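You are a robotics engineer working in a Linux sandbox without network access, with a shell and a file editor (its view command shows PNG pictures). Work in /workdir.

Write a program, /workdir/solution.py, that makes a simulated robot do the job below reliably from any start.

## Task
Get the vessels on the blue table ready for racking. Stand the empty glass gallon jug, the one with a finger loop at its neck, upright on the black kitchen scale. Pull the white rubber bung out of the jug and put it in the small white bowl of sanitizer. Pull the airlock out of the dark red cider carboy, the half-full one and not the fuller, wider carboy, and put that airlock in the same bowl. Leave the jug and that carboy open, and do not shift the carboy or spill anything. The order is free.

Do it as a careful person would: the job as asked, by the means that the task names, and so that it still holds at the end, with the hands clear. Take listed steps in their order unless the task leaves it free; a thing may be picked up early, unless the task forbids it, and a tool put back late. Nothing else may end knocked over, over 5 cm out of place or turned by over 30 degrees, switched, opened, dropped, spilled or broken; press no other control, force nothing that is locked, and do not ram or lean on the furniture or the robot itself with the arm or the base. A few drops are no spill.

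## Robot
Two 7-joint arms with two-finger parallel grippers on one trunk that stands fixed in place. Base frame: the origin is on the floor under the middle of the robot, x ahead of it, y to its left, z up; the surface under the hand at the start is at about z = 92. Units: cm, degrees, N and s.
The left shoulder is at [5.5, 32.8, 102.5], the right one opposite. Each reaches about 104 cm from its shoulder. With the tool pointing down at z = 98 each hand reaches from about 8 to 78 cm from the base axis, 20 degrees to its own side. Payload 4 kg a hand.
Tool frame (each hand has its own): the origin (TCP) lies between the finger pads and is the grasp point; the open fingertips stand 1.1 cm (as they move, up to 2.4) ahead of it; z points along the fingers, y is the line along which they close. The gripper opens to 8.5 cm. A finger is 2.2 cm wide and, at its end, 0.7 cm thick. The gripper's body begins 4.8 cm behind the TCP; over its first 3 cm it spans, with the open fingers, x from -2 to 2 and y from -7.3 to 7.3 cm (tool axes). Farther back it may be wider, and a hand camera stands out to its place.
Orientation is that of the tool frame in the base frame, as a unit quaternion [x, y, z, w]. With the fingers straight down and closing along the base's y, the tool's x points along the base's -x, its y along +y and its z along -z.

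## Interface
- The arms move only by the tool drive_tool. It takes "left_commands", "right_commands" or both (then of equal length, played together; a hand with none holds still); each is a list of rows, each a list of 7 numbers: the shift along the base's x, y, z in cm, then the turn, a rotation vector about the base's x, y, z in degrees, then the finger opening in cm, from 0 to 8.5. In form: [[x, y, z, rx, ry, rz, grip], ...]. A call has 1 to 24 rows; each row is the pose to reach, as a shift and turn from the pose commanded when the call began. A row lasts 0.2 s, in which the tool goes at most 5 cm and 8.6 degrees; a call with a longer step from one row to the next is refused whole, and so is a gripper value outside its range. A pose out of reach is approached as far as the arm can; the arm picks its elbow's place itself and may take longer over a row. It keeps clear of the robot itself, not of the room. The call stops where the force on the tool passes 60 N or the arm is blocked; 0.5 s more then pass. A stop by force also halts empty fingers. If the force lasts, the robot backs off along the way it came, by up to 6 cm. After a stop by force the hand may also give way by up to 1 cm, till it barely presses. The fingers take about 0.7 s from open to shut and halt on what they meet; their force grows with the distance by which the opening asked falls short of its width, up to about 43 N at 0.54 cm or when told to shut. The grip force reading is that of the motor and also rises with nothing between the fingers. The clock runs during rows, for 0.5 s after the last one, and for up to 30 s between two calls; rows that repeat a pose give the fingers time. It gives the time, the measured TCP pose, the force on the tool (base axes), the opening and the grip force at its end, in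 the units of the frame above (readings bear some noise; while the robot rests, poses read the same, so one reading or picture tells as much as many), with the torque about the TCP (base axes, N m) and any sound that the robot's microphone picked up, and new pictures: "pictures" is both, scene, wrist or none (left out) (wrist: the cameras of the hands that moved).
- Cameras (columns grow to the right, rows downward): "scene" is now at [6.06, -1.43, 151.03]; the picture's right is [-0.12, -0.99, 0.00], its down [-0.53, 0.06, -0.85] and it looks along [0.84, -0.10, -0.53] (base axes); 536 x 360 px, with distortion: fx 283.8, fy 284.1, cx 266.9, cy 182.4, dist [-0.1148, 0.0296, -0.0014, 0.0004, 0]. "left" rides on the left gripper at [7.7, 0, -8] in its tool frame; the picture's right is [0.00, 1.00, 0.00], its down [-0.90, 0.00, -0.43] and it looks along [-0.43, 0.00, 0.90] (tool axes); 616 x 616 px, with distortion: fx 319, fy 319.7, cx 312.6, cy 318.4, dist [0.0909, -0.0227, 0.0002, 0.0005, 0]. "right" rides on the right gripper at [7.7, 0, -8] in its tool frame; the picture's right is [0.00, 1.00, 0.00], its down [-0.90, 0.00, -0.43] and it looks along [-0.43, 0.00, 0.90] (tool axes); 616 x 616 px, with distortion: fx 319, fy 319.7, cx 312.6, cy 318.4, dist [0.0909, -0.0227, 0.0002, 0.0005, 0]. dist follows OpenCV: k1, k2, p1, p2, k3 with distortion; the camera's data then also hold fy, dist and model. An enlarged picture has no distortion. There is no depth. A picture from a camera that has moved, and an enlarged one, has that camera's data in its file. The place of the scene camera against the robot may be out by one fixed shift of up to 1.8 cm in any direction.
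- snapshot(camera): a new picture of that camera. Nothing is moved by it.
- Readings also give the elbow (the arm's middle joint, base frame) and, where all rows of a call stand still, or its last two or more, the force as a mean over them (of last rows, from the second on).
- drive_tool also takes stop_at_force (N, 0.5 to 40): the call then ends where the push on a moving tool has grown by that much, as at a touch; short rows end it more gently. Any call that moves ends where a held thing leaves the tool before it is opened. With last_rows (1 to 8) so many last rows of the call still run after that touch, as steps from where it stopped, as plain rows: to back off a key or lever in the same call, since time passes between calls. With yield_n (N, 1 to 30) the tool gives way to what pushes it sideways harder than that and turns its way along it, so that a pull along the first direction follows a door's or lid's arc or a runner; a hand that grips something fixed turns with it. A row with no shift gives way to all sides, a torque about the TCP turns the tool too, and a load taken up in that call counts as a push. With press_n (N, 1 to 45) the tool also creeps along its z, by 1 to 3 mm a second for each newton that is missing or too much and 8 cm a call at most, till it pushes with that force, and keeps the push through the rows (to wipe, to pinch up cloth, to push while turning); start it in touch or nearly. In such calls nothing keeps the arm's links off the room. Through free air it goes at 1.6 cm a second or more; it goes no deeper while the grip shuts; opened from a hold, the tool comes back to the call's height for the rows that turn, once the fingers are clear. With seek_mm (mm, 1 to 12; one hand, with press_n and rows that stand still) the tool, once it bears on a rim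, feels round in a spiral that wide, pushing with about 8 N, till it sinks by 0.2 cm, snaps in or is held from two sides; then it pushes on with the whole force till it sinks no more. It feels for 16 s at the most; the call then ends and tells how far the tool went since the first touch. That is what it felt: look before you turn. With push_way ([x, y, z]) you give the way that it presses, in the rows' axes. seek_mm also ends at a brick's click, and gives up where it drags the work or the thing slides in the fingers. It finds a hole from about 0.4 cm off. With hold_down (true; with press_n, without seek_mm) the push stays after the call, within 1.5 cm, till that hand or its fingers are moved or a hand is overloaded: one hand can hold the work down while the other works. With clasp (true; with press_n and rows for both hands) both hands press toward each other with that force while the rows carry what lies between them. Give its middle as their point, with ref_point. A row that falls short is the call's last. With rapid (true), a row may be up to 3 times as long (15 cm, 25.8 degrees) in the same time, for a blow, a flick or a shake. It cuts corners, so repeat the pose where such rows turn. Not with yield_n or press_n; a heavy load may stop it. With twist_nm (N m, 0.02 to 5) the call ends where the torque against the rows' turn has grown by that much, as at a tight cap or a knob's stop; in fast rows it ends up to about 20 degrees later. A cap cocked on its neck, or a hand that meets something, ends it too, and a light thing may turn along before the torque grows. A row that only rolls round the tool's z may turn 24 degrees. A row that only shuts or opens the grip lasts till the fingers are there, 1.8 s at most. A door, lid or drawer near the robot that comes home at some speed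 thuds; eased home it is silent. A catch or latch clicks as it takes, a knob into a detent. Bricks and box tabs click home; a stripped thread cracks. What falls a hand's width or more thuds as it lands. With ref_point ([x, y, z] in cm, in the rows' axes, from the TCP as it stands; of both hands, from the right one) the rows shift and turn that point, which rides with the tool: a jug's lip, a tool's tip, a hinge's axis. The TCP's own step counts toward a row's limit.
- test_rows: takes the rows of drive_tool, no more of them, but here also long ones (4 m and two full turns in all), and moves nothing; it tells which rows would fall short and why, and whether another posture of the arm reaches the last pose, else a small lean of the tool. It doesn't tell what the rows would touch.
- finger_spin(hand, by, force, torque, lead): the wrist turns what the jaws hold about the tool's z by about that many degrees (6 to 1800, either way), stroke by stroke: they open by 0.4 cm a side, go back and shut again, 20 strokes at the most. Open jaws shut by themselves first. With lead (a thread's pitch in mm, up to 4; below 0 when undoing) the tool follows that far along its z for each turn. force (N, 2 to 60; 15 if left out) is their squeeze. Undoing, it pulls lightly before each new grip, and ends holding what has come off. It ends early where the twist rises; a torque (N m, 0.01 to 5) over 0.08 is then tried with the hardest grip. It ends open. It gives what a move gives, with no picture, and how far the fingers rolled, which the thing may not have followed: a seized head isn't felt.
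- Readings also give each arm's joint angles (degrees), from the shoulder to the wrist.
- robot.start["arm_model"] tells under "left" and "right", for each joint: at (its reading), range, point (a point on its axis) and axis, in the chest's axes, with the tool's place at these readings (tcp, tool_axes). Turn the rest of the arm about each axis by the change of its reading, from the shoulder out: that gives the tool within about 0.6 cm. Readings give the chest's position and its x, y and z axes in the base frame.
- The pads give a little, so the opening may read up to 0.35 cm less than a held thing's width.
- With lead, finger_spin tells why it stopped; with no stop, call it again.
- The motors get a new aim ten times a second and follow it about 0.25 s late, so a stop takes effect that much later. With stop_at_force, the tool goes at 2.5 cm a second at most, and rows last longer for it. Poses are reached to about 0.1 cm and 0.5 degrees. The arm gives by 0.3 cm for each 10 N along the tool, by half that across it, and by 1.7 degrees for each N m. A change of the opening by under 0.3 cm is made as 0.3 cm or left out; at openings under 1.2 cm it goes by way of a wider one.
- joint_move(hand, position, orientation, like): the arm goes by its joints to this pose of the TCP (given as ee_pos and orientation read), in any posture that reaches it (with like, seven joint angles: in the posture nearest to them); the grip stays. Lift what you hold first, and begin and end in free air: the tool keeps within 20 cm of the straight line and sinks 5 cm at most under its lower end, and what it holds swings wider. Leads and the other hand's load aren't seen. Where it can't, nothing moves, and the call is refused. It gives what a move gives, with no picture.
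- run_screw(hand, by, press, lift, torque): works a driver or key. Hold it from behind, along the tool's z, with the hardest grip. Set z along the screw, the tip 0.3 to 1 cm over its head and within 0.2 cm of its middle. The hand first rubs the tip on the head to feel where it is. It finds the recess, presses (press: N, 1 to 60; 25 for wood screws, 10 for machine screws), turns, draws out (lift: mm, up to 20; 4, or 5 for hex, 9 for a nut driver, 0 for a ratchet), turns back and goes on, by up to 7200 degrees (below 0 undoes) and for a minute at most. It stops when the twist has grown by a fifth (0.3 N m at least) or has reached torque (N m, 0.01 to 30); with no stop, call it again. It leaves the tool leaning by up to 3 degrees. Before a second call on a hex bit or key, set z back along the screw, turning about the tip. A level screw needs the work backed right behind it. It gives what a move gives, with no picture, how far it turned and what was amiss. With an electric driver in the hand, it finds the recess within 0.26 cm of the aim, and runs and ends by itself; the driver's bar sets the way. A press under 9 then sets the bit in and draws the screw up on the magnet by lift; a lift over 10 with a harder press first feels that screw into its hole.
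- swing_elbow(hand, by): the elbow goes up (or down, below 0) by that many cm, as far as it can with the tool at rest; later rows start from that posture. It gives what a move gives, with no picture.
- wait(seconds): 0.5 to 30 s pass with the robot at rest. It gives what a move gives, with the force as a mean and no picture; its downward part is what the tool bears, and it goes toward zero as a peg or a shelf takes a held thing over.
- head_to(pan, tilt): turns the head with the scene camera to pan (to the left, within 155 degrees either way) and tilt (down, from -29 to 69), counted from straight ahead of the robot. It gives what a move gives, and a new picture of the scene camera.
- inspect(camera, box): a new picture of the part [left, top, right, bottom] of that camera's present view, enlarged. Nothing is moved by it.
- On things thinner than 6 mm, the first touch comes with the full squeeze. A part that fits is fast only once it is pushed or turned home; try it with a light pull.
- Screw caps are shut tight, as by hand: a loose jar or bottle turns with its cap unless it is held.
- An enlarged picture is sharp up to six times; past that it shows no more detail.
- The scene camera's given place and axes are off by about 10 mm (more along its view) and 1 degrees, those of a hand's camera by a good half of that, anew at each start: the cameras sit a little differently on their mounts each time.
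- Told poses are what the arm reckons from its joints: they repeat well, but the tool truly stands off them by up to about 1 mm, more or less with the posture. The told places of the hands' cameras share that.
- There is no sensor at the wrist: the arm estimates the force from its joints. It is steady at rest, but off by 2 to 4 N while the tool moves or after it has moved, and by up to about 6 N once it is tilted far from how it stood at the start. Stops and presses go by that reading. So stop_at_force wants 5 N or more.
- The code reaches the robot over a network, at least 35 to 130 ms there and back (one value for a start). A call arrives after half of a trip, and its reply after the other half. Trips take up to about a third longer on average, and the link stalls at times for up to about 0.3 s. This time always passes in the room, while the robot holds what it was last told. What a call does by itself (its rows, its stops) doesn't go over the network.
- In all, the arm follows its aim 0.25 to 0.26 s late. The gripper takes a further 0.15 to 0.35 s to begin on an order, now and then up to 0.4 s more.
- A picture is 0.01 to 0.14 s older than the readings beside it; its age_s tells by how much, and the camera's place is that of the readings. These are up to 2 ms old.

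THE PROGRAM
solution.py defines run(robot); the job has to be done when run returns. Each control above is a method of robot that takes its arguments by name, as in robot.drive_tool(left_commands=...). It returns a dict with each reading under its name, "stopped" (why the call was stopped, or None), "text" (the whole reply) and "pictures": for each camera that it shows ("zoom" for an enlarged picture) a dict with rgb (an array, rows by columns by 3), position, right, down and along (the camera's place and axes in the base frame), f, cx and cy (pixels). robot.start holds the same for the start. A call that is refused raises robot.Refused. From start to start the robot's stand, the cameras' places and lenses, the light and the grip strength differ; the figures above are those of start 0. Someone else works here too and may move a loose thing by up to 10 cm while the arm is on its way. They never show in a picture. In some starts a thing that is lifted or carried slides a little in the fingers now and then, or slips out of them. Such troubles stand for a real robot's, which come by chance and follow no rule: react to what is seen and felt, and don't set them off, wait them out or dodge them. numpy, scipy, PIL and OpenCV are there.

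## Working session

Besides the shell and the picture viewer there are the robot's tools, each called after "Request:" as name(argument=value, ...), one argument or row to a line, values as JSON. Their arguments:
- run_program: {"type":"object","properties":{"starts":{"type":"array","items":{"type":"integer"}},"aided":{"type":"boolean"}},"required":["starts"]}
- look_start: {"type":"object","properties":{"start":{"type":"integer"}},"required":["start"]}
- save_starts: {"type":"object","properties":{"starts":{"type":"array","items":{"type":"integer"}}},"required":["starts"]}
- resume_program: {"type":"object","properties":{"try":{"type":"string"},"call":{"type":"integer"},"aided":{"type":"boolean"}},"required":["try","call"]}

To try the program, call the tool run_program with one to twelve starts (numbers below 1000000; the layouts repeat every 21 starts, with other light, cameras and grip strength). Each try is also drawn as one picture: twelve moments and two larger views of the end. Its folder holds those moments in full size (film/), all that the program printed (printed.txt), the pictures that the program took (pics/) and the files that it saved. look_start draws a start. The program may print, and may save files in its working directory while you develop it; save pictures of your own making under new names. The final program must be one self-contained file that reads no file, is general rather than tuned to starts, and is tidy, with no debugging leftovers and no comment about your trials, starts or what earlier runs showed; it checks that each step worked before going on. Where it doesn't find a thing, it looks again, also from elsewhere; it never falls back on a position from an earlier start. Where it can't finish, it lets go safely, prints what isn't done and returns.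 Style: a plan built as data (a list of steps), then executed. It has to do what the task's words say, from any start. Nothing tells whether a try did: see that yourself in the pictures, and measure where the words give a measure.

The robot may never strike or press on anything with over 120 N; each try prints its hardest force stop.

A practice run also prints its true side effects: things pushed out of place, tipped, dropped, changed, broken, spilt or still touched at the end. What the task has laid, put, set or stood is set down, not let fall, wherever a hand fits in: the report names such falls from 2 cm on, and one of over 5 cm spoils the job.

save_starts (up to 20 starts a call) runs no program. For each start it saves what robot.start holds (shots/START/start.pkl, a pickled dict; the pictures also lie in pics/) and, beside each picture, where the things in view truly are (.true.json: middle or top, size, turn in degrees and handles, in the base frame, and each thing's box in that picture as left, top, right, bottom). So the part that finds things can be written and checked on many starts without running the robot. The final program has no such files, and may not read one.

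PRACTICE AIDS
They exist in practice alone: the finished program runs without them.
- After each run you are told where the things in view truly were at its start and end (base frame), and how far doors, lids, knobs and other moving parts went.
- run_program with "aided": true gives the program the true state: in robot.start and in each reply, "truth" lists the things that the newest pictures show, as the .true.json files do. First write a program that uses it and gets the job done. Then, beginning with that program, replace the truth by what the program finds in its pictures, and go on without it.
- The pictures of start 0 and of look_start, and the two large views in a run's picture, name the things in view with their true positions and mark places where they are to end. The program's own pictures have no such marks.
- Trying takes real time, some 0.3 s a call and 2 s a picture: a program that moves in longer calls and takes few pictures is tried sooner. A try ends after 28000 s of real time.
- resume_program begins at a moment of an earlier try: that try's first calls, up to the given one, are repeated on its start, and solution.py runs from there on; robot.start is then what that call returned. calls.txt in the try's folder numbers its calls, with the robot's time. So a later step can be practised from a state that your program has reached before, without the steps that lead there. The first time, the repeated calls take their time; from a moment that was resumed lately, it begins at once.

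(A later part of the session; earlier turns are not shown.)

View /workdir/pics/m.png

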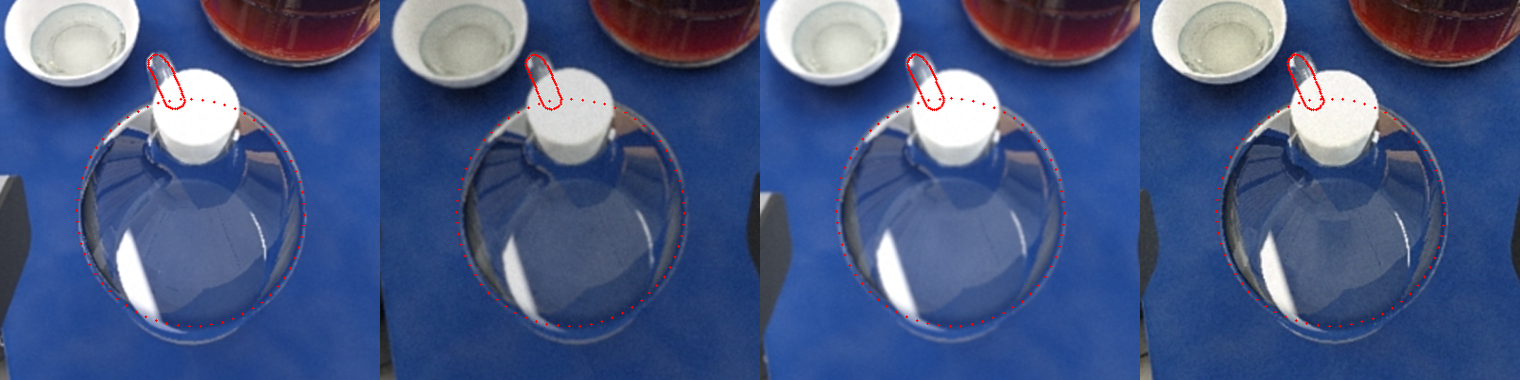

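```bash
cd /workdir && ls . dev runs | head -80 && cat dev/base.py && cat dev/a4.py
```

```text
.:
dev
mont.py
pics
runs
shots
sl
solution.py
start0
tab.py

dev:
a1.py
a2.py
a3.py
a4.py
base.py
c1.py
data.py
ev.py
k2.py
k3.py
kin.py
t1.py
t2.py
t3.py
t4.py
t5.py
vis.py

runs:
002_start1
003_start8
004_start8
005_start0
006_start1
007_start2
007_start3
008_start10
008_start11
008_start12
008_start4
008_start5
008_start6
008_start7
008_start9
009_start13
010_start14
010_start15
010_start16
010_start17
010_start18
010_start19
010_start20
010_start21
010_start22
010_start23
010_start24
010_start25
import numpy as np, json, cv2, time
from scipy.spatial.transform import Rotation as Rot
LOG=open('log.txt','w')
def log(*a):
    print(*a,file=LOG); LOG.flush()
def frame(yaw,pitch):
    y,p=np.radians([yaw,pitch])
    z=np.array([np.cos(p)*np.cos(y),np.cos(p)*np.sin(y),-np.sin(p)])
    x=np.array([np.sin(p)*np.cos(y),np.sin(p)*np.sin(y),np.cos(p)])
    return Rot.from_matrix(np.c_[x,np.cross(z,x),z])
UP=np.array([0,0,1.])
SH={'gallon jug with bung':'jug','kitchen scale pan':'pan','red cider carboy':'carboy','airlock':'airlock','weighing bowl':'bowl','rubber bung':'bung','kitchen scale':'scale'}
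class B:
    def __init__(s,robot):
        s.r=robot; s.o=robot.start; s.T={}; s.grip={h:(8.5 if s.o[h+'_gripper_force']<10 else 0) for h in('left','right')}; s.n=0; s.take(robot.start,'start')
    def take(s,o,tag,hands=('left','right')):
        s.o=o
        log(f"#{s.n} t={o['time_s']} {tag} stopped={o['stopped']}", [l for l in o['text'].split('\n') if not l.startswith(('left_','right_','chest','head pan','time_s'))]); s.n+=1
        for h in hands: log('    ',h[0],o[h+'_ee_pos'],'F',o[h+'_force'],'M',o[h+'_moment'],'w',o[h+'_width'],o[h+'_gripper_force'],'q',np.round(o[h+'_joint angles']).astype(int).tolist(),'el',np.round(o[h+'_elbow']).astype(int).tolist())
        for t in o.get('truth',[]):
            n=SH.get(t['name'])
            if n:
                if s.T.get(n)!=t: log('      T',n,t.get('centre',t.get('top')),t.get('yaw'),t.get('tilt'),t.get('foot_top_z'))
                s.T[n]=t
        return o
    def c(s,n): return np.array(s.T[n].get('centre',s.T[n].get('top')),float)
    def pos(s,h): return np.array(s.o[h+'_ee_pos'])
    def rot(s,h): return Rot.from_quat(s.o[h+'_orientation'])
    def F(s,h): return np.array(s.o[h+'_force'])
    def drive(s,tag,**kw):
        return s.take(s.r.drive_tool(**kw),tag,[h for h in('left','right') if h+'_commands' in kw or s.o[h+'_gripper_force']>10])
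    def go(s,h,p=None,R=None,grip=None,v=4.0,w=8.0,hold=0,tag='go',turn=None,**kw):
        d=np.zeros(3) if p is None else np.array(p,float)-s.pos(h)
        rv=np.zeros(3) if R is None else (R*s.rot(h).inv()).as_rotvec(degrees=True)
        if turn is not None: rv=np.array(turn,float)
        if grip is not None: s.grip[h]=grip
        n=int(max(1,np.ceil(np.linalg.norm(d)/v),np.ceil(np.linalg.norm(rv)/w)))
        f=list(np.arange(1,n+1)/n)+[1]*hold; f0=0
        while f:
            part,f=f[:24],f[24:]
            k=dict(kw)
            if f: k.pop('pictures',None)
            o=s.drive(tag,**{h+'_commands':[[*map(float,d*(a-f0)),*map(float,rv*(a-f0)),s.grip[h]] for a in part]},**k); f0=part[-1]
            if o['stopped']: break
        return o
    def snap(s,c):
        o=s.r.snapshot(camera=c); s.take({**s.o,**o},'snap',()); return o
    def zoom(s,c,box):
        o=s.r.inspect(camera=c,box=box); s.take({**s.o,**o},'zoom',()); return o
class Ab(Exception): pass
def run(robot):
    try: run2(robot)
    except Ab as e: print('ABORT',e)
def run2(robot):
    b=B(robot)
    def go(*a,**k):
        o=b.go(*a,**k)
        if 'out of reach' in o['text'] or (o['stopped'] and 'stop_at_force' not in k):
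            b.take(robot.wait(seconds=2),'wait'); b.snap('scene'); b.snap(a[0]); raise Ab(o['stopped'])
        return o
    def jm(h,p,R,like):
        b.take(robot.joint_move(hand=h,position=list(map(float,p)),orientation=R.as_quat().tolist(),like=like),'jm',[h])
    def grip(h):
        go(h,grip=0,hold=1,tag='grip')
        if b.o[h+'_width']<3: raise Ab('empty')
    W=dict(pictures='wrist'); BO=dict(pictures='both')
    like=[-90,35,-95,60,-15,100,60]
    for h,sg in (('right',-1),('left',1)):
        go(h,b.pos(h)+[-5,0,7]); go(h,[36,36*sg,133],frame(180,117))
        jm(h,[45,48*sg,134],frame(-40*sg,35),like)
    b.take(robot.head_to(pan=0,tilt=35),'head',()); b.snap('left'); b.snap('right')
    R=frame(70,10); z=R.apply([0,0,1])
    def neck(): return np.r_[b.c('jug')[:2],119.3]
    for i in range(3):
        n=neck(); go('right',n-8*z+12*UP,frame(70,35),**W)
        if np.linalg.norm(n-neck())>.3: continue
        go('right',n-8*z,R,**W)
        if np.linalg.norm(n-neck())<.3: break
    go('right',n,R,v=2)
    grip('right')
    go('right',n+2*UP,v=1,hold=3)
    go('right',n+11*UP,v=2,hold=3,**W)
    R=frame(65,10); z=R.apply([0,0,1])
    for i in range(2):
        p=b.c('pan'); p[2]=130.3
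        go('right',p,R,v=3)
    p=b.c('pan'); p[2]=125.2
    go('right',p,R,v=2,hold=2,pictures='scene'); b.snap('left')
    go('right',p-6*UP,v=0.4,stop_at_force=20,tag='down')
    z0=b.pos('right')[2]
    L=frame(-50,60); lz=L.apply([0,0,1])
    top=b.c('bung'); top[2]=b.T['bung']['foot_top_z'][1]
    g=top-0.2*UP-0.9*lz
    go('left',g-7*lz,L,**W)
    go('left',g,L,v=1.5,grip=6)
    grip('left')
    for i in range(12):
        dz=min(0,z0-b.pos('right')[2])*1.3
        o=b.drive('pull',left_commands=[[0,0,.2,0,0,0,0],[0,0,.4,0,0,0,0]],right_commands=[[0,0,dz/2,0,0,0,0],[0,0,dz,0,0,0,0]])
        if 'pop' in o['text'] or o['stopped']: break
    go('left',b.pos('left')+6*UP,v=1,**W)
    go('right',b.pos('right')+0.06*(b.F('right')[2]+2)*UP,v=.4,hold=2)
    go('right',grip=8.5,hold=1,tag='open')
    go('right',b.pos('right')-10*z,v=2)
    go('right',[45,-48,134],frame(40,35))
    for i in range(2):
        bowl=b.c('bowl')
        go('left',np.r_[bowl[:2],b.pos('left')[2]])
    for i in range(2):
        bowl=b.c('bowl')
        go('left',np.r_[bowl[:2],110],frame(-40,70),**(W if i else {}))
    bowl=b.c('bowl'); A=frame(25,60); side=A.apply([0,1,0])
    off=b.pos('left')-b.c('bung')
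    if np.linalg.norm(off)>4: raise Ab('lost bung')
    go('left',np.r_[bowl[:2],96.5]+off-2*side,v=2)
    go('left',b.pos('left')-3*UP,v=.3,stop_at_force=6,tag='down')
    go('left',grip=5,hold=1,tag='open')
    go('left',b.pos('left')+14*UP,v=2,**W)
    go('left',np.r_[b.pos('left')[:2],134],frame(-45,40))
    go('left',[45,48,134],frame(-40,35),grip=8.5,**W)
    R=frame(25,8); z=R.apply([0,0,1])
    def lock(): return np.r_[b.c('airlock')[:2],140.3]
    for i in range(3):
        n=lock(); go('right',n-16*z+[0,-8,0],frame(40,8),**W)
        n=lock(); go('right',n-8*z,R,**W)
        if np.linalg.norm(n-lock())<.3: break
    go('right',n,R,v=2)
    grip('right')
    for i in range(1):
        o=go('right',b.pos('right')+1.5*UP,v=.25,tag='pull')
        if 'pop' in o['text']: break
    go('right',n+6*UP,v=1,**W)
    bowl=b.c('bowl')
    go('right',np.r_[bowl[:2],135],frame(25,30))
    for i in range(2):
        bowl=b.c('bowl')
        go('right',np.r_[bowl[:2],112],frame(25,68),**(W if i else {}))
    bowl=b.c('bowl')
    off=b.pos('right')-b.c('airlock')
    if np.linalg.norm(off)>4: raise Ab('lost airlock')
    go('right',np.r_[bowl[:2],101]+off+1.5*side+0.7*np.r_[z[:2],0],v=2)
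    go('right',b.pos('right')-5*UP,v=.3,stop_at_force=6,tag='down')
    go('right',grip=4.6,hold=1,tag='open')
    go('right',b.pos('right')+14*UP,v=2,**W)
    go('right',[45,-48,134],frame(40,35),pictures='scene')
```

```bash
cd /workdir && cat dev/vis.py && cat dev/data.py && cat dev/t5.py && cat dev/kin.py && cat sl mont.py
```

```text
import cv2, numpy as np
from dataclasses import dataclass
from scipy.spatial.transform import Rotation
UP=np.array([0,0,1.])
def lathe(*profile):
    a=np.linspace(0,2*np.pi,48,endpoint=False)
    return np.vstack([np.c_[r*np.cos(a),r*np.sin(a),np.full_like(a,z)] for r,z in profile])
def slab(l,w,corner,*heights):
    ring=lathe(*[(corner,z) for z in heights])
    return ring+np.sign(ring)*[l/2-corner,w/2-corner,0]
class View:
    def __init__(s,p,shift=0):
        s.rgb=p['rgb']; s.origin=np.asarray(p['position'])+shift
        s.axes=np.array([p['right'],p['down'],p['along']]); s.focal=np.array([p['f'],p.get('fy',p['f'])]); s.centre=np.array([p['cx'],p['cy']])
        s.k=p.get('dist',(0,0))[:2]
        r,g,b=cv2.split(cv2.GaussianBlur(np.asarray(p['rgb'],np.float32),(0,0),.7))
        cloth=np.clip(((b-r)/(b+r+20)-.12)/.25,0,1)
        low=np.minimum(np.minimum(r,g),b)
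        s.layers={'solid':1-cloth,'pale':np.log(low+30)*2.5,'white':(1-cloth)*np.clip(low/110,0,1),'cider':(1-cloth)*np.clip((110-g)/50,0,1),
          'red':np.clip(((r-np.maximum(g,b))/(r+30)-.15)/.25,0,1)}
        s.cache={}
    def project(s,P):
        q=(P-s.origin)@s.axes.T
        xy=q[...,:2]/np.maximum(q[...,2:],.1)
        r2=np.minimum((xy**2).sum(-1,keepdims=True),2.5)
        return xy*(1+s.k[0]*r2+s.k[1]*r2**2)*s.focal+s.centre
    def sample(s,layer,uv,blur=0):
        blur=round(blur*2)/2
        if (layer,blur) not in s.cache: s.cache[layer,blur]=cv2.GaussianBlur(s.layers[layer],(0,0),blur) if blur else s.layers[layer]
        return cv2.remap(s.cache[layer,blur],np.clip(uv,-9,9999).astype(np.float32),None,cv2.INTER_LINEAR,borderMode=cv2.BORDER_CONSTANT,borderValue=np.nan)
    def outline(s,cloud,n=64):
        uv=s.project(cloud); h=cv2.convexHull(uv.astype(np.float32),returnPoints=False).ravel(); h=np.r_[h,h[0]]
        e=np.diff(uv[h],axis=0); l=np.linalg.norm(e,axis=1)+1e-9; c=np.r_[0,np.cumsum(l)]; t=(np.arange(n)+.5)/n*c[-1]
        P=np.stack([np.interp(t,c,cloud[h,k]) for k in range(3)],1)
        return P,(np.c_[e[:,1],-e[:,0]]/l[:,None])[np.searchsorted(c,t)-1]
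    def contrast(s,layer,P,N,shifts,gap):
        g=max(1.5,gap*s.focal[0]/np.linalg.norm(P.mean(0)-s.origin))
        uv=s.project(P+shifts[:,None])
        d=s.sample(layer,uv-g*N,g*.5)-s.sample(layer,uv+g*N,g*.5)
        return np.nan_to_num(np.tanh(2*d)).mean(1)
def climb(score,start,reach,step,fine):
    best=np.array(start,float); reach=np.array(reach,float)
    while True:
        ax=[np.arange(-(r//step),r//step+1)*step for r in reach]
        G=np.stack(np.meshgrid(*ax),-1).reshape(-1,3)
        sc=score(best,G,max(step,fine)); best=best+G[sc.argmax()]
        if step<fine/4: return best,float(sc.max())
        reach=np.minimum(reach,1.6*step); step/=2
def fit(views,parts,layer,start,reach,step,fine):
    def score(c,G,gap): return np.mean([v.contrast(layer,*v.outline(p+c),G,gap) for v in views for p in parts],0)
    return climb(score,start,reach,step,fine)
PAD=dict(x=1.05,t=.63,tip=1.0,dy=0.)
def pads(v,t,R,w):
    out=[]
    for sg in(-1,1):
        box=np.array([[x,sg*(w/2+PAD['dy']+y),z] for x in(-PAD['x'],PAD['x']) for y in(0,PAD['t']) for z in(PAD['tip'],-2.65)])
        P,N=v.outline(R.apply(box)+t); L=R.inv().apply(P-t); k=(L[:,2]>.4)|((L[:,0]<-1)&(L[:,2]>-1.5)); out.append((P[k],N[k]))
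    return out
def calibrate(shots):
    O=[(v,R,pads(v,t,R,w)) for v,t,R,w in shots]
    def score(c,G,gap): return np.max([[v.contrast('solid',P,N,-R.apply(c+G),gap) for P,N in o] for v,R,o in O],0).mean(0)
    return climb(score,[0,0,0],[2,2,2],.2,.06)
BUNG=[lathe((1.8,0),(2.0,-.3),(1.55,-3.4))]
BOWL=[lathe((7.5,-.1),(6.8,-3),(4,-6.8))]
STOP=[lathe((1.8,0),(2.0,-.3),(1.75,-2.1))]
CAP=[lathe((1.9,8.8),(1.9,7.9))]
TUBE=[lathe((1.9,8.8),(1.7,1.0))]
CIDER=[lathe((11,0.5),(11.6,2),(11.6,20.5))]
SCALE=[slab(22,17,2,0,-1.8)]
CIDER=[lathe((10.6,0.7),(11.4,2.5),(11.4,19.2))]
SCALE=[slab(22,17,2,-.1,-1.5)]
def turned(parts,yaw): return [Rotation.from_euler('z',yaw,degrees=True).apply(p) for p in parts]
def search(v,parts,layer,z,step,fine,yaws=(0,)):
    H=[]
    for x in range(32,100,16):
        for y in range(-72,73,16):
            c=np.array([x,y,z],float); u=v.project(c)
            if not(-40<u[0]<v.rgb.shape[1]+40 and -40<u[1]<v.rgb.shape[0]+40): continue
            H.append(max([(*fit([v],turned(parts,a),layer,c,[8,8,0],step,fine),a) for a in yaws],key=lambda h:h[1]))
    return sorted(H,key=lambda h:-h[1])
import json,glob,re,numpy as np,sys
from PIL import Image
from vis import *
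sys.path.insert(0,'/workdir'); from mont import mont
np.set_printoptions(precision=2,suppress=True,linewidth=200,floatmode='fixed',sign=' ')
def pic(f):
    p=json.load(open(f.replace('.png','.json'))); p['rgb']=np.array(Image.open(f).convert('RGB')); return p
a=np.radians(25.4); CT=np.array([[0,1,0],[-np.cos(a),0,-np.sin(a)],[-np.sin(a),0,np.cos(a)]])
def tool(p):
    R=Rotation.from_matrix(np.array([p['right'],p['down'],p['along']]).T@CT); return np.array(p['position'])-R.apply([7.7,0,-7.95]),R
def truth(d):
    T={}
    for l in open(d+'/log.txt'):
        m=re.match(r'\s+T (\w+) (\[.*?\])',l)
        if m: T.setdefault(m[1],np.array(eval(m[2])))
    return T
def draw(v,clouds,box=None):
    im=v.rgb.copy(); uv=np.vstack([v.project(v.outline(c)[0] if isinstance(c,np.ndarray) else c[0]) for c in clouds])
    c=(uv.max(0)+uv.min(0))/2; h=np.ptp(uv,axis=0).max()*.7; k=200/h
    im=cv2.warpAffine(im,np.array([[k,0,200-k*c[0]],[0,k,200-k*c[1]]]),(400,400),flags=cv2.INTER_CUBIC)
    for u in (uv-c)*k+200: cv2.circle(im,tuple(np.round(u).astype(int).tolist()),1,(255,0,0),-1)
    return Image.fromarray(im)
class Run:
    def __init__(s,d):
        s.d=d; s.T=truth(d); s.f={h:sorted(glob.glob(f'{d}/pics/*_{h}.png')) for h in('left','right','scene')}; s.cal={}; s.q={}
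        for h in('left','right'):
            s.cal[h],s.q[h]=calibrate([(View(p),*tool(p),8.5) for p in map(pic,s.f[h][:2])])
    def view(s,h,i):
        p=pic(s.f[h][i]); return View(p,tool(p)[1].apply(s.cal[h]) if h!='scene' else 0)
RUNS=sorted(glob.glob('/workdir/runs/00[789]*')+glob.glob('/workdir/runs/010*')); RUNS=[r for r in RUNS if not r.endswith('15')]
from data import *
LOOP=[np.vstack([lathe((.55,0),(.3,.5),(.3,-.5))+p for p in ([3.0,0,-4.9],[5.0,0,-5.0],[6.3,0,-5.9])])]
ims=[]
for d in RUNS:
  r=Run(d);T=r.T
  v=r.view('right',4); t,R=tool(pic(r.f['right'][4])); p,s=fit([v],BUNG,'pale',t+[0,0,3],[1,1,2.5],.3,.1)
  b=np.r_[T['pan'][:2],126.35]; vl=r.view('left',3); pl,sl=fit([vl],BUNG,'pale',b,[3,3,0],.4,.12)
  j=np.r_[T['jug'][:2],124.55]; vs=[r.view('right',2),r.view('right',3)]; j,_=fit(vs,BUNG,'pale',j,[1,1,1],.3,.1)
  A=np.arange(0,360,6); sc=np.array([fit(vs[:1],turned(LOOP,a),'pale',j,[0,0,0],.03,.25)[1] for a in A])
  o=np.abs((A-90+180)%360-180)>25
  bw=np.r_[T['bowl'][:2],98.8]; old='007' in d or '008' in d; X=[]
  for h,i in (('left',5),('left',-2),('right',-3 if old else -2),('right',-1)):
      q,w=fit([r.view(h,i)],BOWL,'white',bw,[12,12,0],1,.25); X+=[np.linalg.norm(q-bw),w]
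  print(d[-2:],'held',p-t,'%.2f'%s,'left',(pl-b)[:2],'%.2f'%sl,'loop',A[sc.argmax()],'%.2f %.2f'%(sc[~o].max(),sc[o].max()),'bowl',np.array(X))
  if d[-2:] in('14','21','t4','t7'): ims+=[draw(vs[0],[turned(LOOP,90)[0]+j,lathe((7.8,-14))+j])]
mont(ims,'/workdir/pics/m.png',4,380)
import numpy as np, pickle
from scipy.spatial.transform import Rotation as Rot
M=pickle.load(open('/workdir/shots/0/start.pkl','rb'))['arm_model']
UP=np.array([0,0,1.])
def frame(yaw,pitch):
    y,p=np.radians([yaw,pitch])
    z=np.array([np.cos(p)*np.cos(y),np.cos(p)*np.sin(y),-np.sin(p)])
    x=np.array([np.sin(p)*np.cos(y),np.sin(p)*np.sin(y),np.cos(p)])
    return Rot.from_matrix(np.c_[x,np.cross(z,x),z])
def fk(h,q):
    m=M[h]; R=np.eye(3); t=np.array([0,0,102.5]); P=[];A=[]
    Rs=Rot.from_rotvec(np.array(m['axis'])*np.radians(np.array(q)-m['at'])[:,None]).as_matrix()
    for p,a,r in zip(np.array(m['point']),np.array(m['axis']),Rs):
        P.append(R@p+t);A.append(R@a); t=t+R@(p-r@p); R=R@r
    return R@m['tcp']+t,Rot.from_matrix(R@np.array(m['tool_axes']).T),np.array(P),np.array(A)
def ik(h,q,p,R,n=8,like=None):
    q=np.array(q,float)
    for i in range(n):
        t,r,P,A=fk(h,q)
        e=np.r_[(p-t)/30,(R*r.inv()).as_rotvec()]
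        J=np.r_[np.cross(A,t-P).T/30,A.T]
        Ji=J.T@np.linalg.inv(J@J.T+1e-3*np.eye(6))
        d=np.degrees(Ji@e)
        if like is not None and i<n-5: d+=(np.eye(7)-Ji@J)@(np.array(like)-q)*.3
        q+=d*min(1,15/np.abs(d).max())
    return q,np.linalg.norm(e)*30
LO,HI=np.array(M['left']['range']).T
def line(h,q,p,R):
    p=np.array(p,float)
    t,r,_,_=fk(h,q); rv=(R*r.inv()).as_rotvec(); n=int(max(2,np.linalg.norm(p-t)/2,np.linalg.norm(rv)/.07)); mg=99;em=0;sp=0
    for a in np.arange(1,n+1)/n:
        q0=q; q,e=ik(h,q,t+a*(p-t),Rot.from_rotvec(a*rv)*r,4); mg=min(mg,(q-LO).min(),(HI-q).min()); em=max(em,e); sp=max(sp,np.abs(q-q0).max())
    return q,mg,em,sp
def show(h,q,*a):
    t,r,P,A=fk(h,q); print(h[0],np.round(t).astype(int),'q',np.round(q).astype(int),'el',np.round(P[3]).astype(int),'wr',np.round(P[5]).astype(int),np.round(a,1))
if __name__=='__main__':
    q=[-87,39,-85,86,-41,74,88]
    show('right',*line('right',q,[42.16,22.03,129.93],frame(70,10))); print('real [-3, 19, -65, 95, -100, 6, 119]')
    show('right',*line('right',[-129, -35, -97, 56, -95, 47, 50],[47.17, -4.25, 134.97],frame(25,30))); print('real [-64, -34, -47, 86, -60, 65, 34]')
    show('right',*line('right',[-158,-20,-100,70,-70,110,70],[47.28,21.89,128.99],frame(70,10))); print('real [-95,-28,-107,91,-110,59,94]')
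    for h,s in (('right',-1),('left',1)):
      for yaw,pitch,p in [(30,45,[38,46*s,132]),(40,45,[36,44*s,135])]:
        q0,_,_,_=line(h,M[h]['at'],[31,40*s,120],frame(180,90))
        like=[-60,25,-40,70,-30,90,50]
        q1,e=ik(h,like,np.array(p),frame(-s*yaw,pitch),40,like)
        print(e)
        for a in np.linspace(0,1,5): show(h,q0+a*(q1-q0))
#!/bin/bash
sed -E 's/"(left|right) joints allow[^"]*"(, )?//g; s/ M \[[^]]*\]//; s/stopped=None//; s/; the commanded.*//; s/out of reach, approached as far as the arm can/OOR/; s/ \(1 is at the shoulder\)//; s/, /,/g' $1/log.txt
import sys
from PIL import Image, ImageDraw
def mont(files,out,cols=3,size=600):
    ims=[Image.open(f).convert('RGB') if isinstance(f,str) else f for f in files]
    ims=[i.resize((int(i.width*size/max(i.size)),int(i.height*size/max(i.size))),Image.LANCZOS) for i in ims]
    h=max(i.height for i in ims); w=max(i.width for i in ims)
    rows=(len(ims)+cols-1)//cols
    W=Image.new('RGB',(w*cols,h*rows))
    for k,(i,f) in enumerate(zip(ims,files)):
        if isinstance(f,str): ImageDraw.Draw(i).text((3,3),'/'.join(f.split('/')[1:]).replace('pics/',''),fill=(255,255,0))
        W.paste(i,(w*(k%cols),h*(k//cols)))
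    W.save(out)
if __name__=='__main__':
    mont(sys.argv[3:],'pics/m.png',int(sys.argv[1]),int(sys.argv[2]))
```

```bash
cd /workdir && ls runs/010_start21 runs/010_start21/pics | tr '\n' ' ' && P=runs/010_start21/pics && python3 mont.py 4 450 $(ls $P/*.png | head -24 | tail -21 | head -16) && ./sl runs/010_start21 | cut -c1-170 | head -90
```

```text
runs/010_start21: calls.txt film film.png log.txt pics printed.txt solution.py  runs/010_start21/pics: 000_left.json 000_left.png 000_right.json 000_right.png 000_scene.json 000_scene.png 009_scene.json 009_scene.png 010_left.json 010_left.png 011_right.json 011_right.png 012_right.json 012_right.png 013_right.json 013_right.png 018_right.json 018_right.png 022_scene.json 022_scene.png 023_left.json 023_left.png 025_left.json 025_left.png 035_left.json 035_left.png 045_left.json 045_left.png 051_left.json 051_left.png 053_left.json 053_left.png 055_right.json 055_right.png 056_right.json 056_right.png 061_right.json 061_right.png 065_right.json 065_right.png 070_right.json 070_right.png 072_scene.json 072_scene.png #0 t=0.0 start  []
     l [37.38,33.59,112.96] F [0.0,0.0,0.0] w 8.53 0.1 q [-107,-15,-83,90,-15,92,-157] el [8,22,143]
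     r [37.36,-33.6,112.93] F [0.0,0.0,0.0] w 8.53 0.0 q [-110,-22,-76,90,-21,95,-148] el [11,-17,141]
      T jug [48.0,-32.0,107.2] 90.0 0 [92.0,122.5]
      T pan [42.2,22.0,93.8] 90.0 None None
      T carboy [71.7,-5.9,113.4] 94.0 0 [92.0,134.8]
      T airlock [71.7,-5.9,139.6] 94.0 0 [133.5,145.7]
      T bowl [44.0,-5.0,95.4] 90.0 0 [92.0,98.8]
      T bung [48.0,-32.0,122.9] 90.0 0 [121.2,124.5]
      T scale [44.0,22.0,92.9] 90.0 0 [92.0,93.8]
#1 t=1.2 go  []
     r [32.37,-33.57,119.97] F [1.4,0.0,-0.9] w 8.53 0.0 q [-96,-21,-59,83,-18,107,-147] el [7,-17,142]
#2 t=2.6 go  []
     r [35.91,-36.05,133.05] F [-1.0,0.8,-1.5] w 8.53 0.0 q [-86,-20,-32,69,-33,107,-143] el [4,-18,142]
#3 t=13.7 jm  []
     r [44.98,-48.0,133.95] F [1.1,-0.9,-1.4] w 8.53 0.0 q [-106,24,-83,66,-26,88,65] el [0,-49,141]
#4 t=14.9 go  []
     l [32.38,33.51,120.01] F [2.9,-2.7,1.4] w 8.53 0.1 q [-90,-18,-59,83,-16,106,-152] el [5,20,142]
#5 t=16.4 go  []
     l [35.95,36.05,132.92] F [0.1,0.8,0.6] w 8.53 0.1 q [-81,-19,-32,70,-31,105,-145] el [3,19,142]
#6 t=27.8 jm  []
     l [44.99,48.03,134.01] F [1.6,-0.8,1.8] w 8.53 0.0 q [-106,23,-81,65,-27,88,65] el [1,48,141]
#7 t=28.9 head  []
#8 t=28.9 snap  ['taken']
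#9 t=28.9 snap  ['taken']
#10 t=30.4 go  []
     r [45.36,-39.41,132.76] F [1.9,-1.5,-1.4] w 8.53 0.0 q [-80,33,-81,56,-20,100,70] el [9,-55,138]
#11 t=31.9 go  []
     r [45.25,-39.37,120.65] F [0.7,-1.9,1.0] w 8.53 0.0 q [-92,52,-84,92,-29,74,93] el [4,-66,129]
#12 t=33.3 go  []
     r [48.02,-31.99,119.35] F [1.2,-0.5,-1.0] w 8.53 0.0 q [-86,51,-85,100,-33,62,96] el [7,-65,130]
#13 t=35.6 grip  []
     r [48.06,-31.98,119.73] F [-0.2,1.2,7.9] w 4.64 41.4 q [-86,50,-85,99,-33,62,96] el [7,-65,130]
#14 t=37.4 go  []
     r [48.02,-32.07,120.83] F [0.6,-1.3,-13.4] w 4.32 42.1 q [-87,49,-85,98,-33,63,94] el [7,-64,130]
      T jug [48.0,-32.1,108.0] 92.0 0 [92.7,123.3]
      T bung [48.0,-32.1,123.6] 92.0 0 [121.9,125.3]
#15 t=39.5 go  []
     r [47.96,-31.97,130.36] F [0.4,-0.4,-14.5] w 4.32 41.6 q [-87,43,-90,86,-36,71,84] el [6,-61,134]
      T jug [47.9,-32.0,117.5] 92.0 0 [102.2,132.8]
      T bung [47.9,-32.1,133.1] 92.0 0 [131.4,134.8]
#16 t=44.2 go  []
     r [42.18,21.97,130.04] F [2.2,0.3,-14.6] w 4.32 41.3 q [9,13,-49,97,-123,7,134] el [15,-32,144]
      T jug [42.0,21.9,117.1] 88.0 1 [101.7,132.4]
      T bung [42.1,21.9,132.7] 88.0 1 [131.0,134.4]
#17 t=45.0 go  []
     r [42.37,21.98,130.52] F [0.5,-0.3,-11.7] w 4.32 41.3 q [13,12,-44,97,-126,8,136] el [14,-32,144]
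      T jug [42.3,22.0,117.5] 87.0 0 [102.2,132.9]
      T bung [42.3,21.9,133.2] 87.0 0 [131.5,134.9]
#18 t=47.3 go  []
     r [42.02,22.11,125.25] F [2.4,-1.2,-12.0] w 4.32 40.9 q [27,12,-28,104,-141,16,150] el [14,-30,144]
      T jug [41.8,21.9,112.2] 88.0 1 [96.8,127.7]
      T bung [42.0,22.1,127.9] 88.0 1 [126.1,129.6]
#19 t=47.3 snap  ['taken']
      T jug [41.9,21.9,112.2] 87.0 1 [96.8,127.7]
      T bung [42.0,22.1,127.8] 87.0 1 [126.1,129.6]
#20 t=51.0 down stopped=stopped in row 15 (right hand): the force on the tool changed by as much as was asked
     r [42.03,21.89,122.1] F [0.0,-0.8,-7.1] w 4.32 40.9 q [39,13,-12,108,-146,24,153] el [13,-28,144]
      T jug [41.9,21.8,109.1] 88.0 0 [93.8,124.4]
      T bung [42.0,21.8,124.7] 88.0 0 [123.0,126.4]
#21 t=52.9 go  []
     l [39.46,24.82,133.09] F [-0.5,0.0,1.2] w 8.53 0.0 q [-128,6,-127,64,-18,100,45] el [2,35,144]
     r [42.12,22.0,122.11] F [2.5,-0.5,-10.3] w 4.32 40.2 q [39,13,-13,108,-144,22,152] el [13,-28,144]
      T jug [41.9,21.8,109.1] 88.0 1 [93.8,124.5]
      T bung [42.0,22.0,124.7] 88.0 1 [123.0,126.4]
#22 t=54.5 go  []
     l [41.71,22.09,126.87] F [0.3,-0.7,1.8] w 6.03 0.1 q [-124,8,-129,78,-16,86,45] el [2,36,144]
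     r [42.12,21.98,122.11] F [2.8,-0.5,-10.0] w 4.32 41.0 q [39,13,-13,108,-144,22,152] el [13,-28,144]
      T bung [42.0,21.9,124.7] 88.0 1 [123.0,126.4]
#23 t=56.0 grip  []
     l [41.77,22.23,126.98] F [0.3,0.7,3.7] w 3.92 42.9 q [-124,8,-128,77,-15,86,45] el [2,36,144]
     r [42.06,21.94,122.1] F [0.5,-3.9,-11.2] w 4.32 40.2 q [39,13,-13,108,-144,22,152] el [13,-28,144]
      T jug [41.9,21.8,109.1] 88.0 0 [93.8,124.4]
      T bung [42.0,21.9,124.7] 88.0 0 [123.0,126.4]
#24 t=57.0 pull  []
     l [41.76,22.24,127.12] F [3.2,2.3,-3.8] w 3.92 42.5 q [-124,7,-128,77,-16,87,45] el [2,36,144]
     r [42.0,21.94,122.2] F [-1.4,-4.5,-9.8] w 4.32 40.8 q [39,12,-13,108,-144,22,151] el [13,-28,144]
      T jug [41.8,21.9,109.2] 88.0 1 [93.9,124.6]
      T bung [42.0,21.9,124.8] 88.0 1 [123.1,126.5]
#25 t=58.0 pull  []
     l [41.76,22.16,127.31] F [-0.3,2.4,-8.1] w 3.92 42.5 q [-124,7,-128,76,-16,87,44] el [2,36,144]
     r [42.02,21.9,122.42] F [-0.2,-4.0,-4.4] w 4.32 40.0 q [38,12,-13,108,-144,22,151] el [13,-28,144]
      T jug [41.8,21.8,109.4] 88.0 1 [94.1,124.8]
      T bung [42.0,21.8,125.0] 88.0 1 [123.3,126.7]
#26 t=59.0 pull  []
     l [41.75,22.18,127.35] F [-1.1,4.9,-14.6] w 3.92 42.6 q [-123,7,-128,76,-16,87,44] el [2,36,144]
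     r [42.0,21.93,122.46] F [1.0,-3.3,3.1] w 4.32 40.7 q [39,12,-13,108,-144,23,151] el [13,-28,144]
      T jug [41.8,21.9,109.5] 88.0 1 [94.1,124.8]
      T bung [42.0,21.9,125.1] 88.0 1 [123.4,126.8]
#27 t=60.0 pull  []
```

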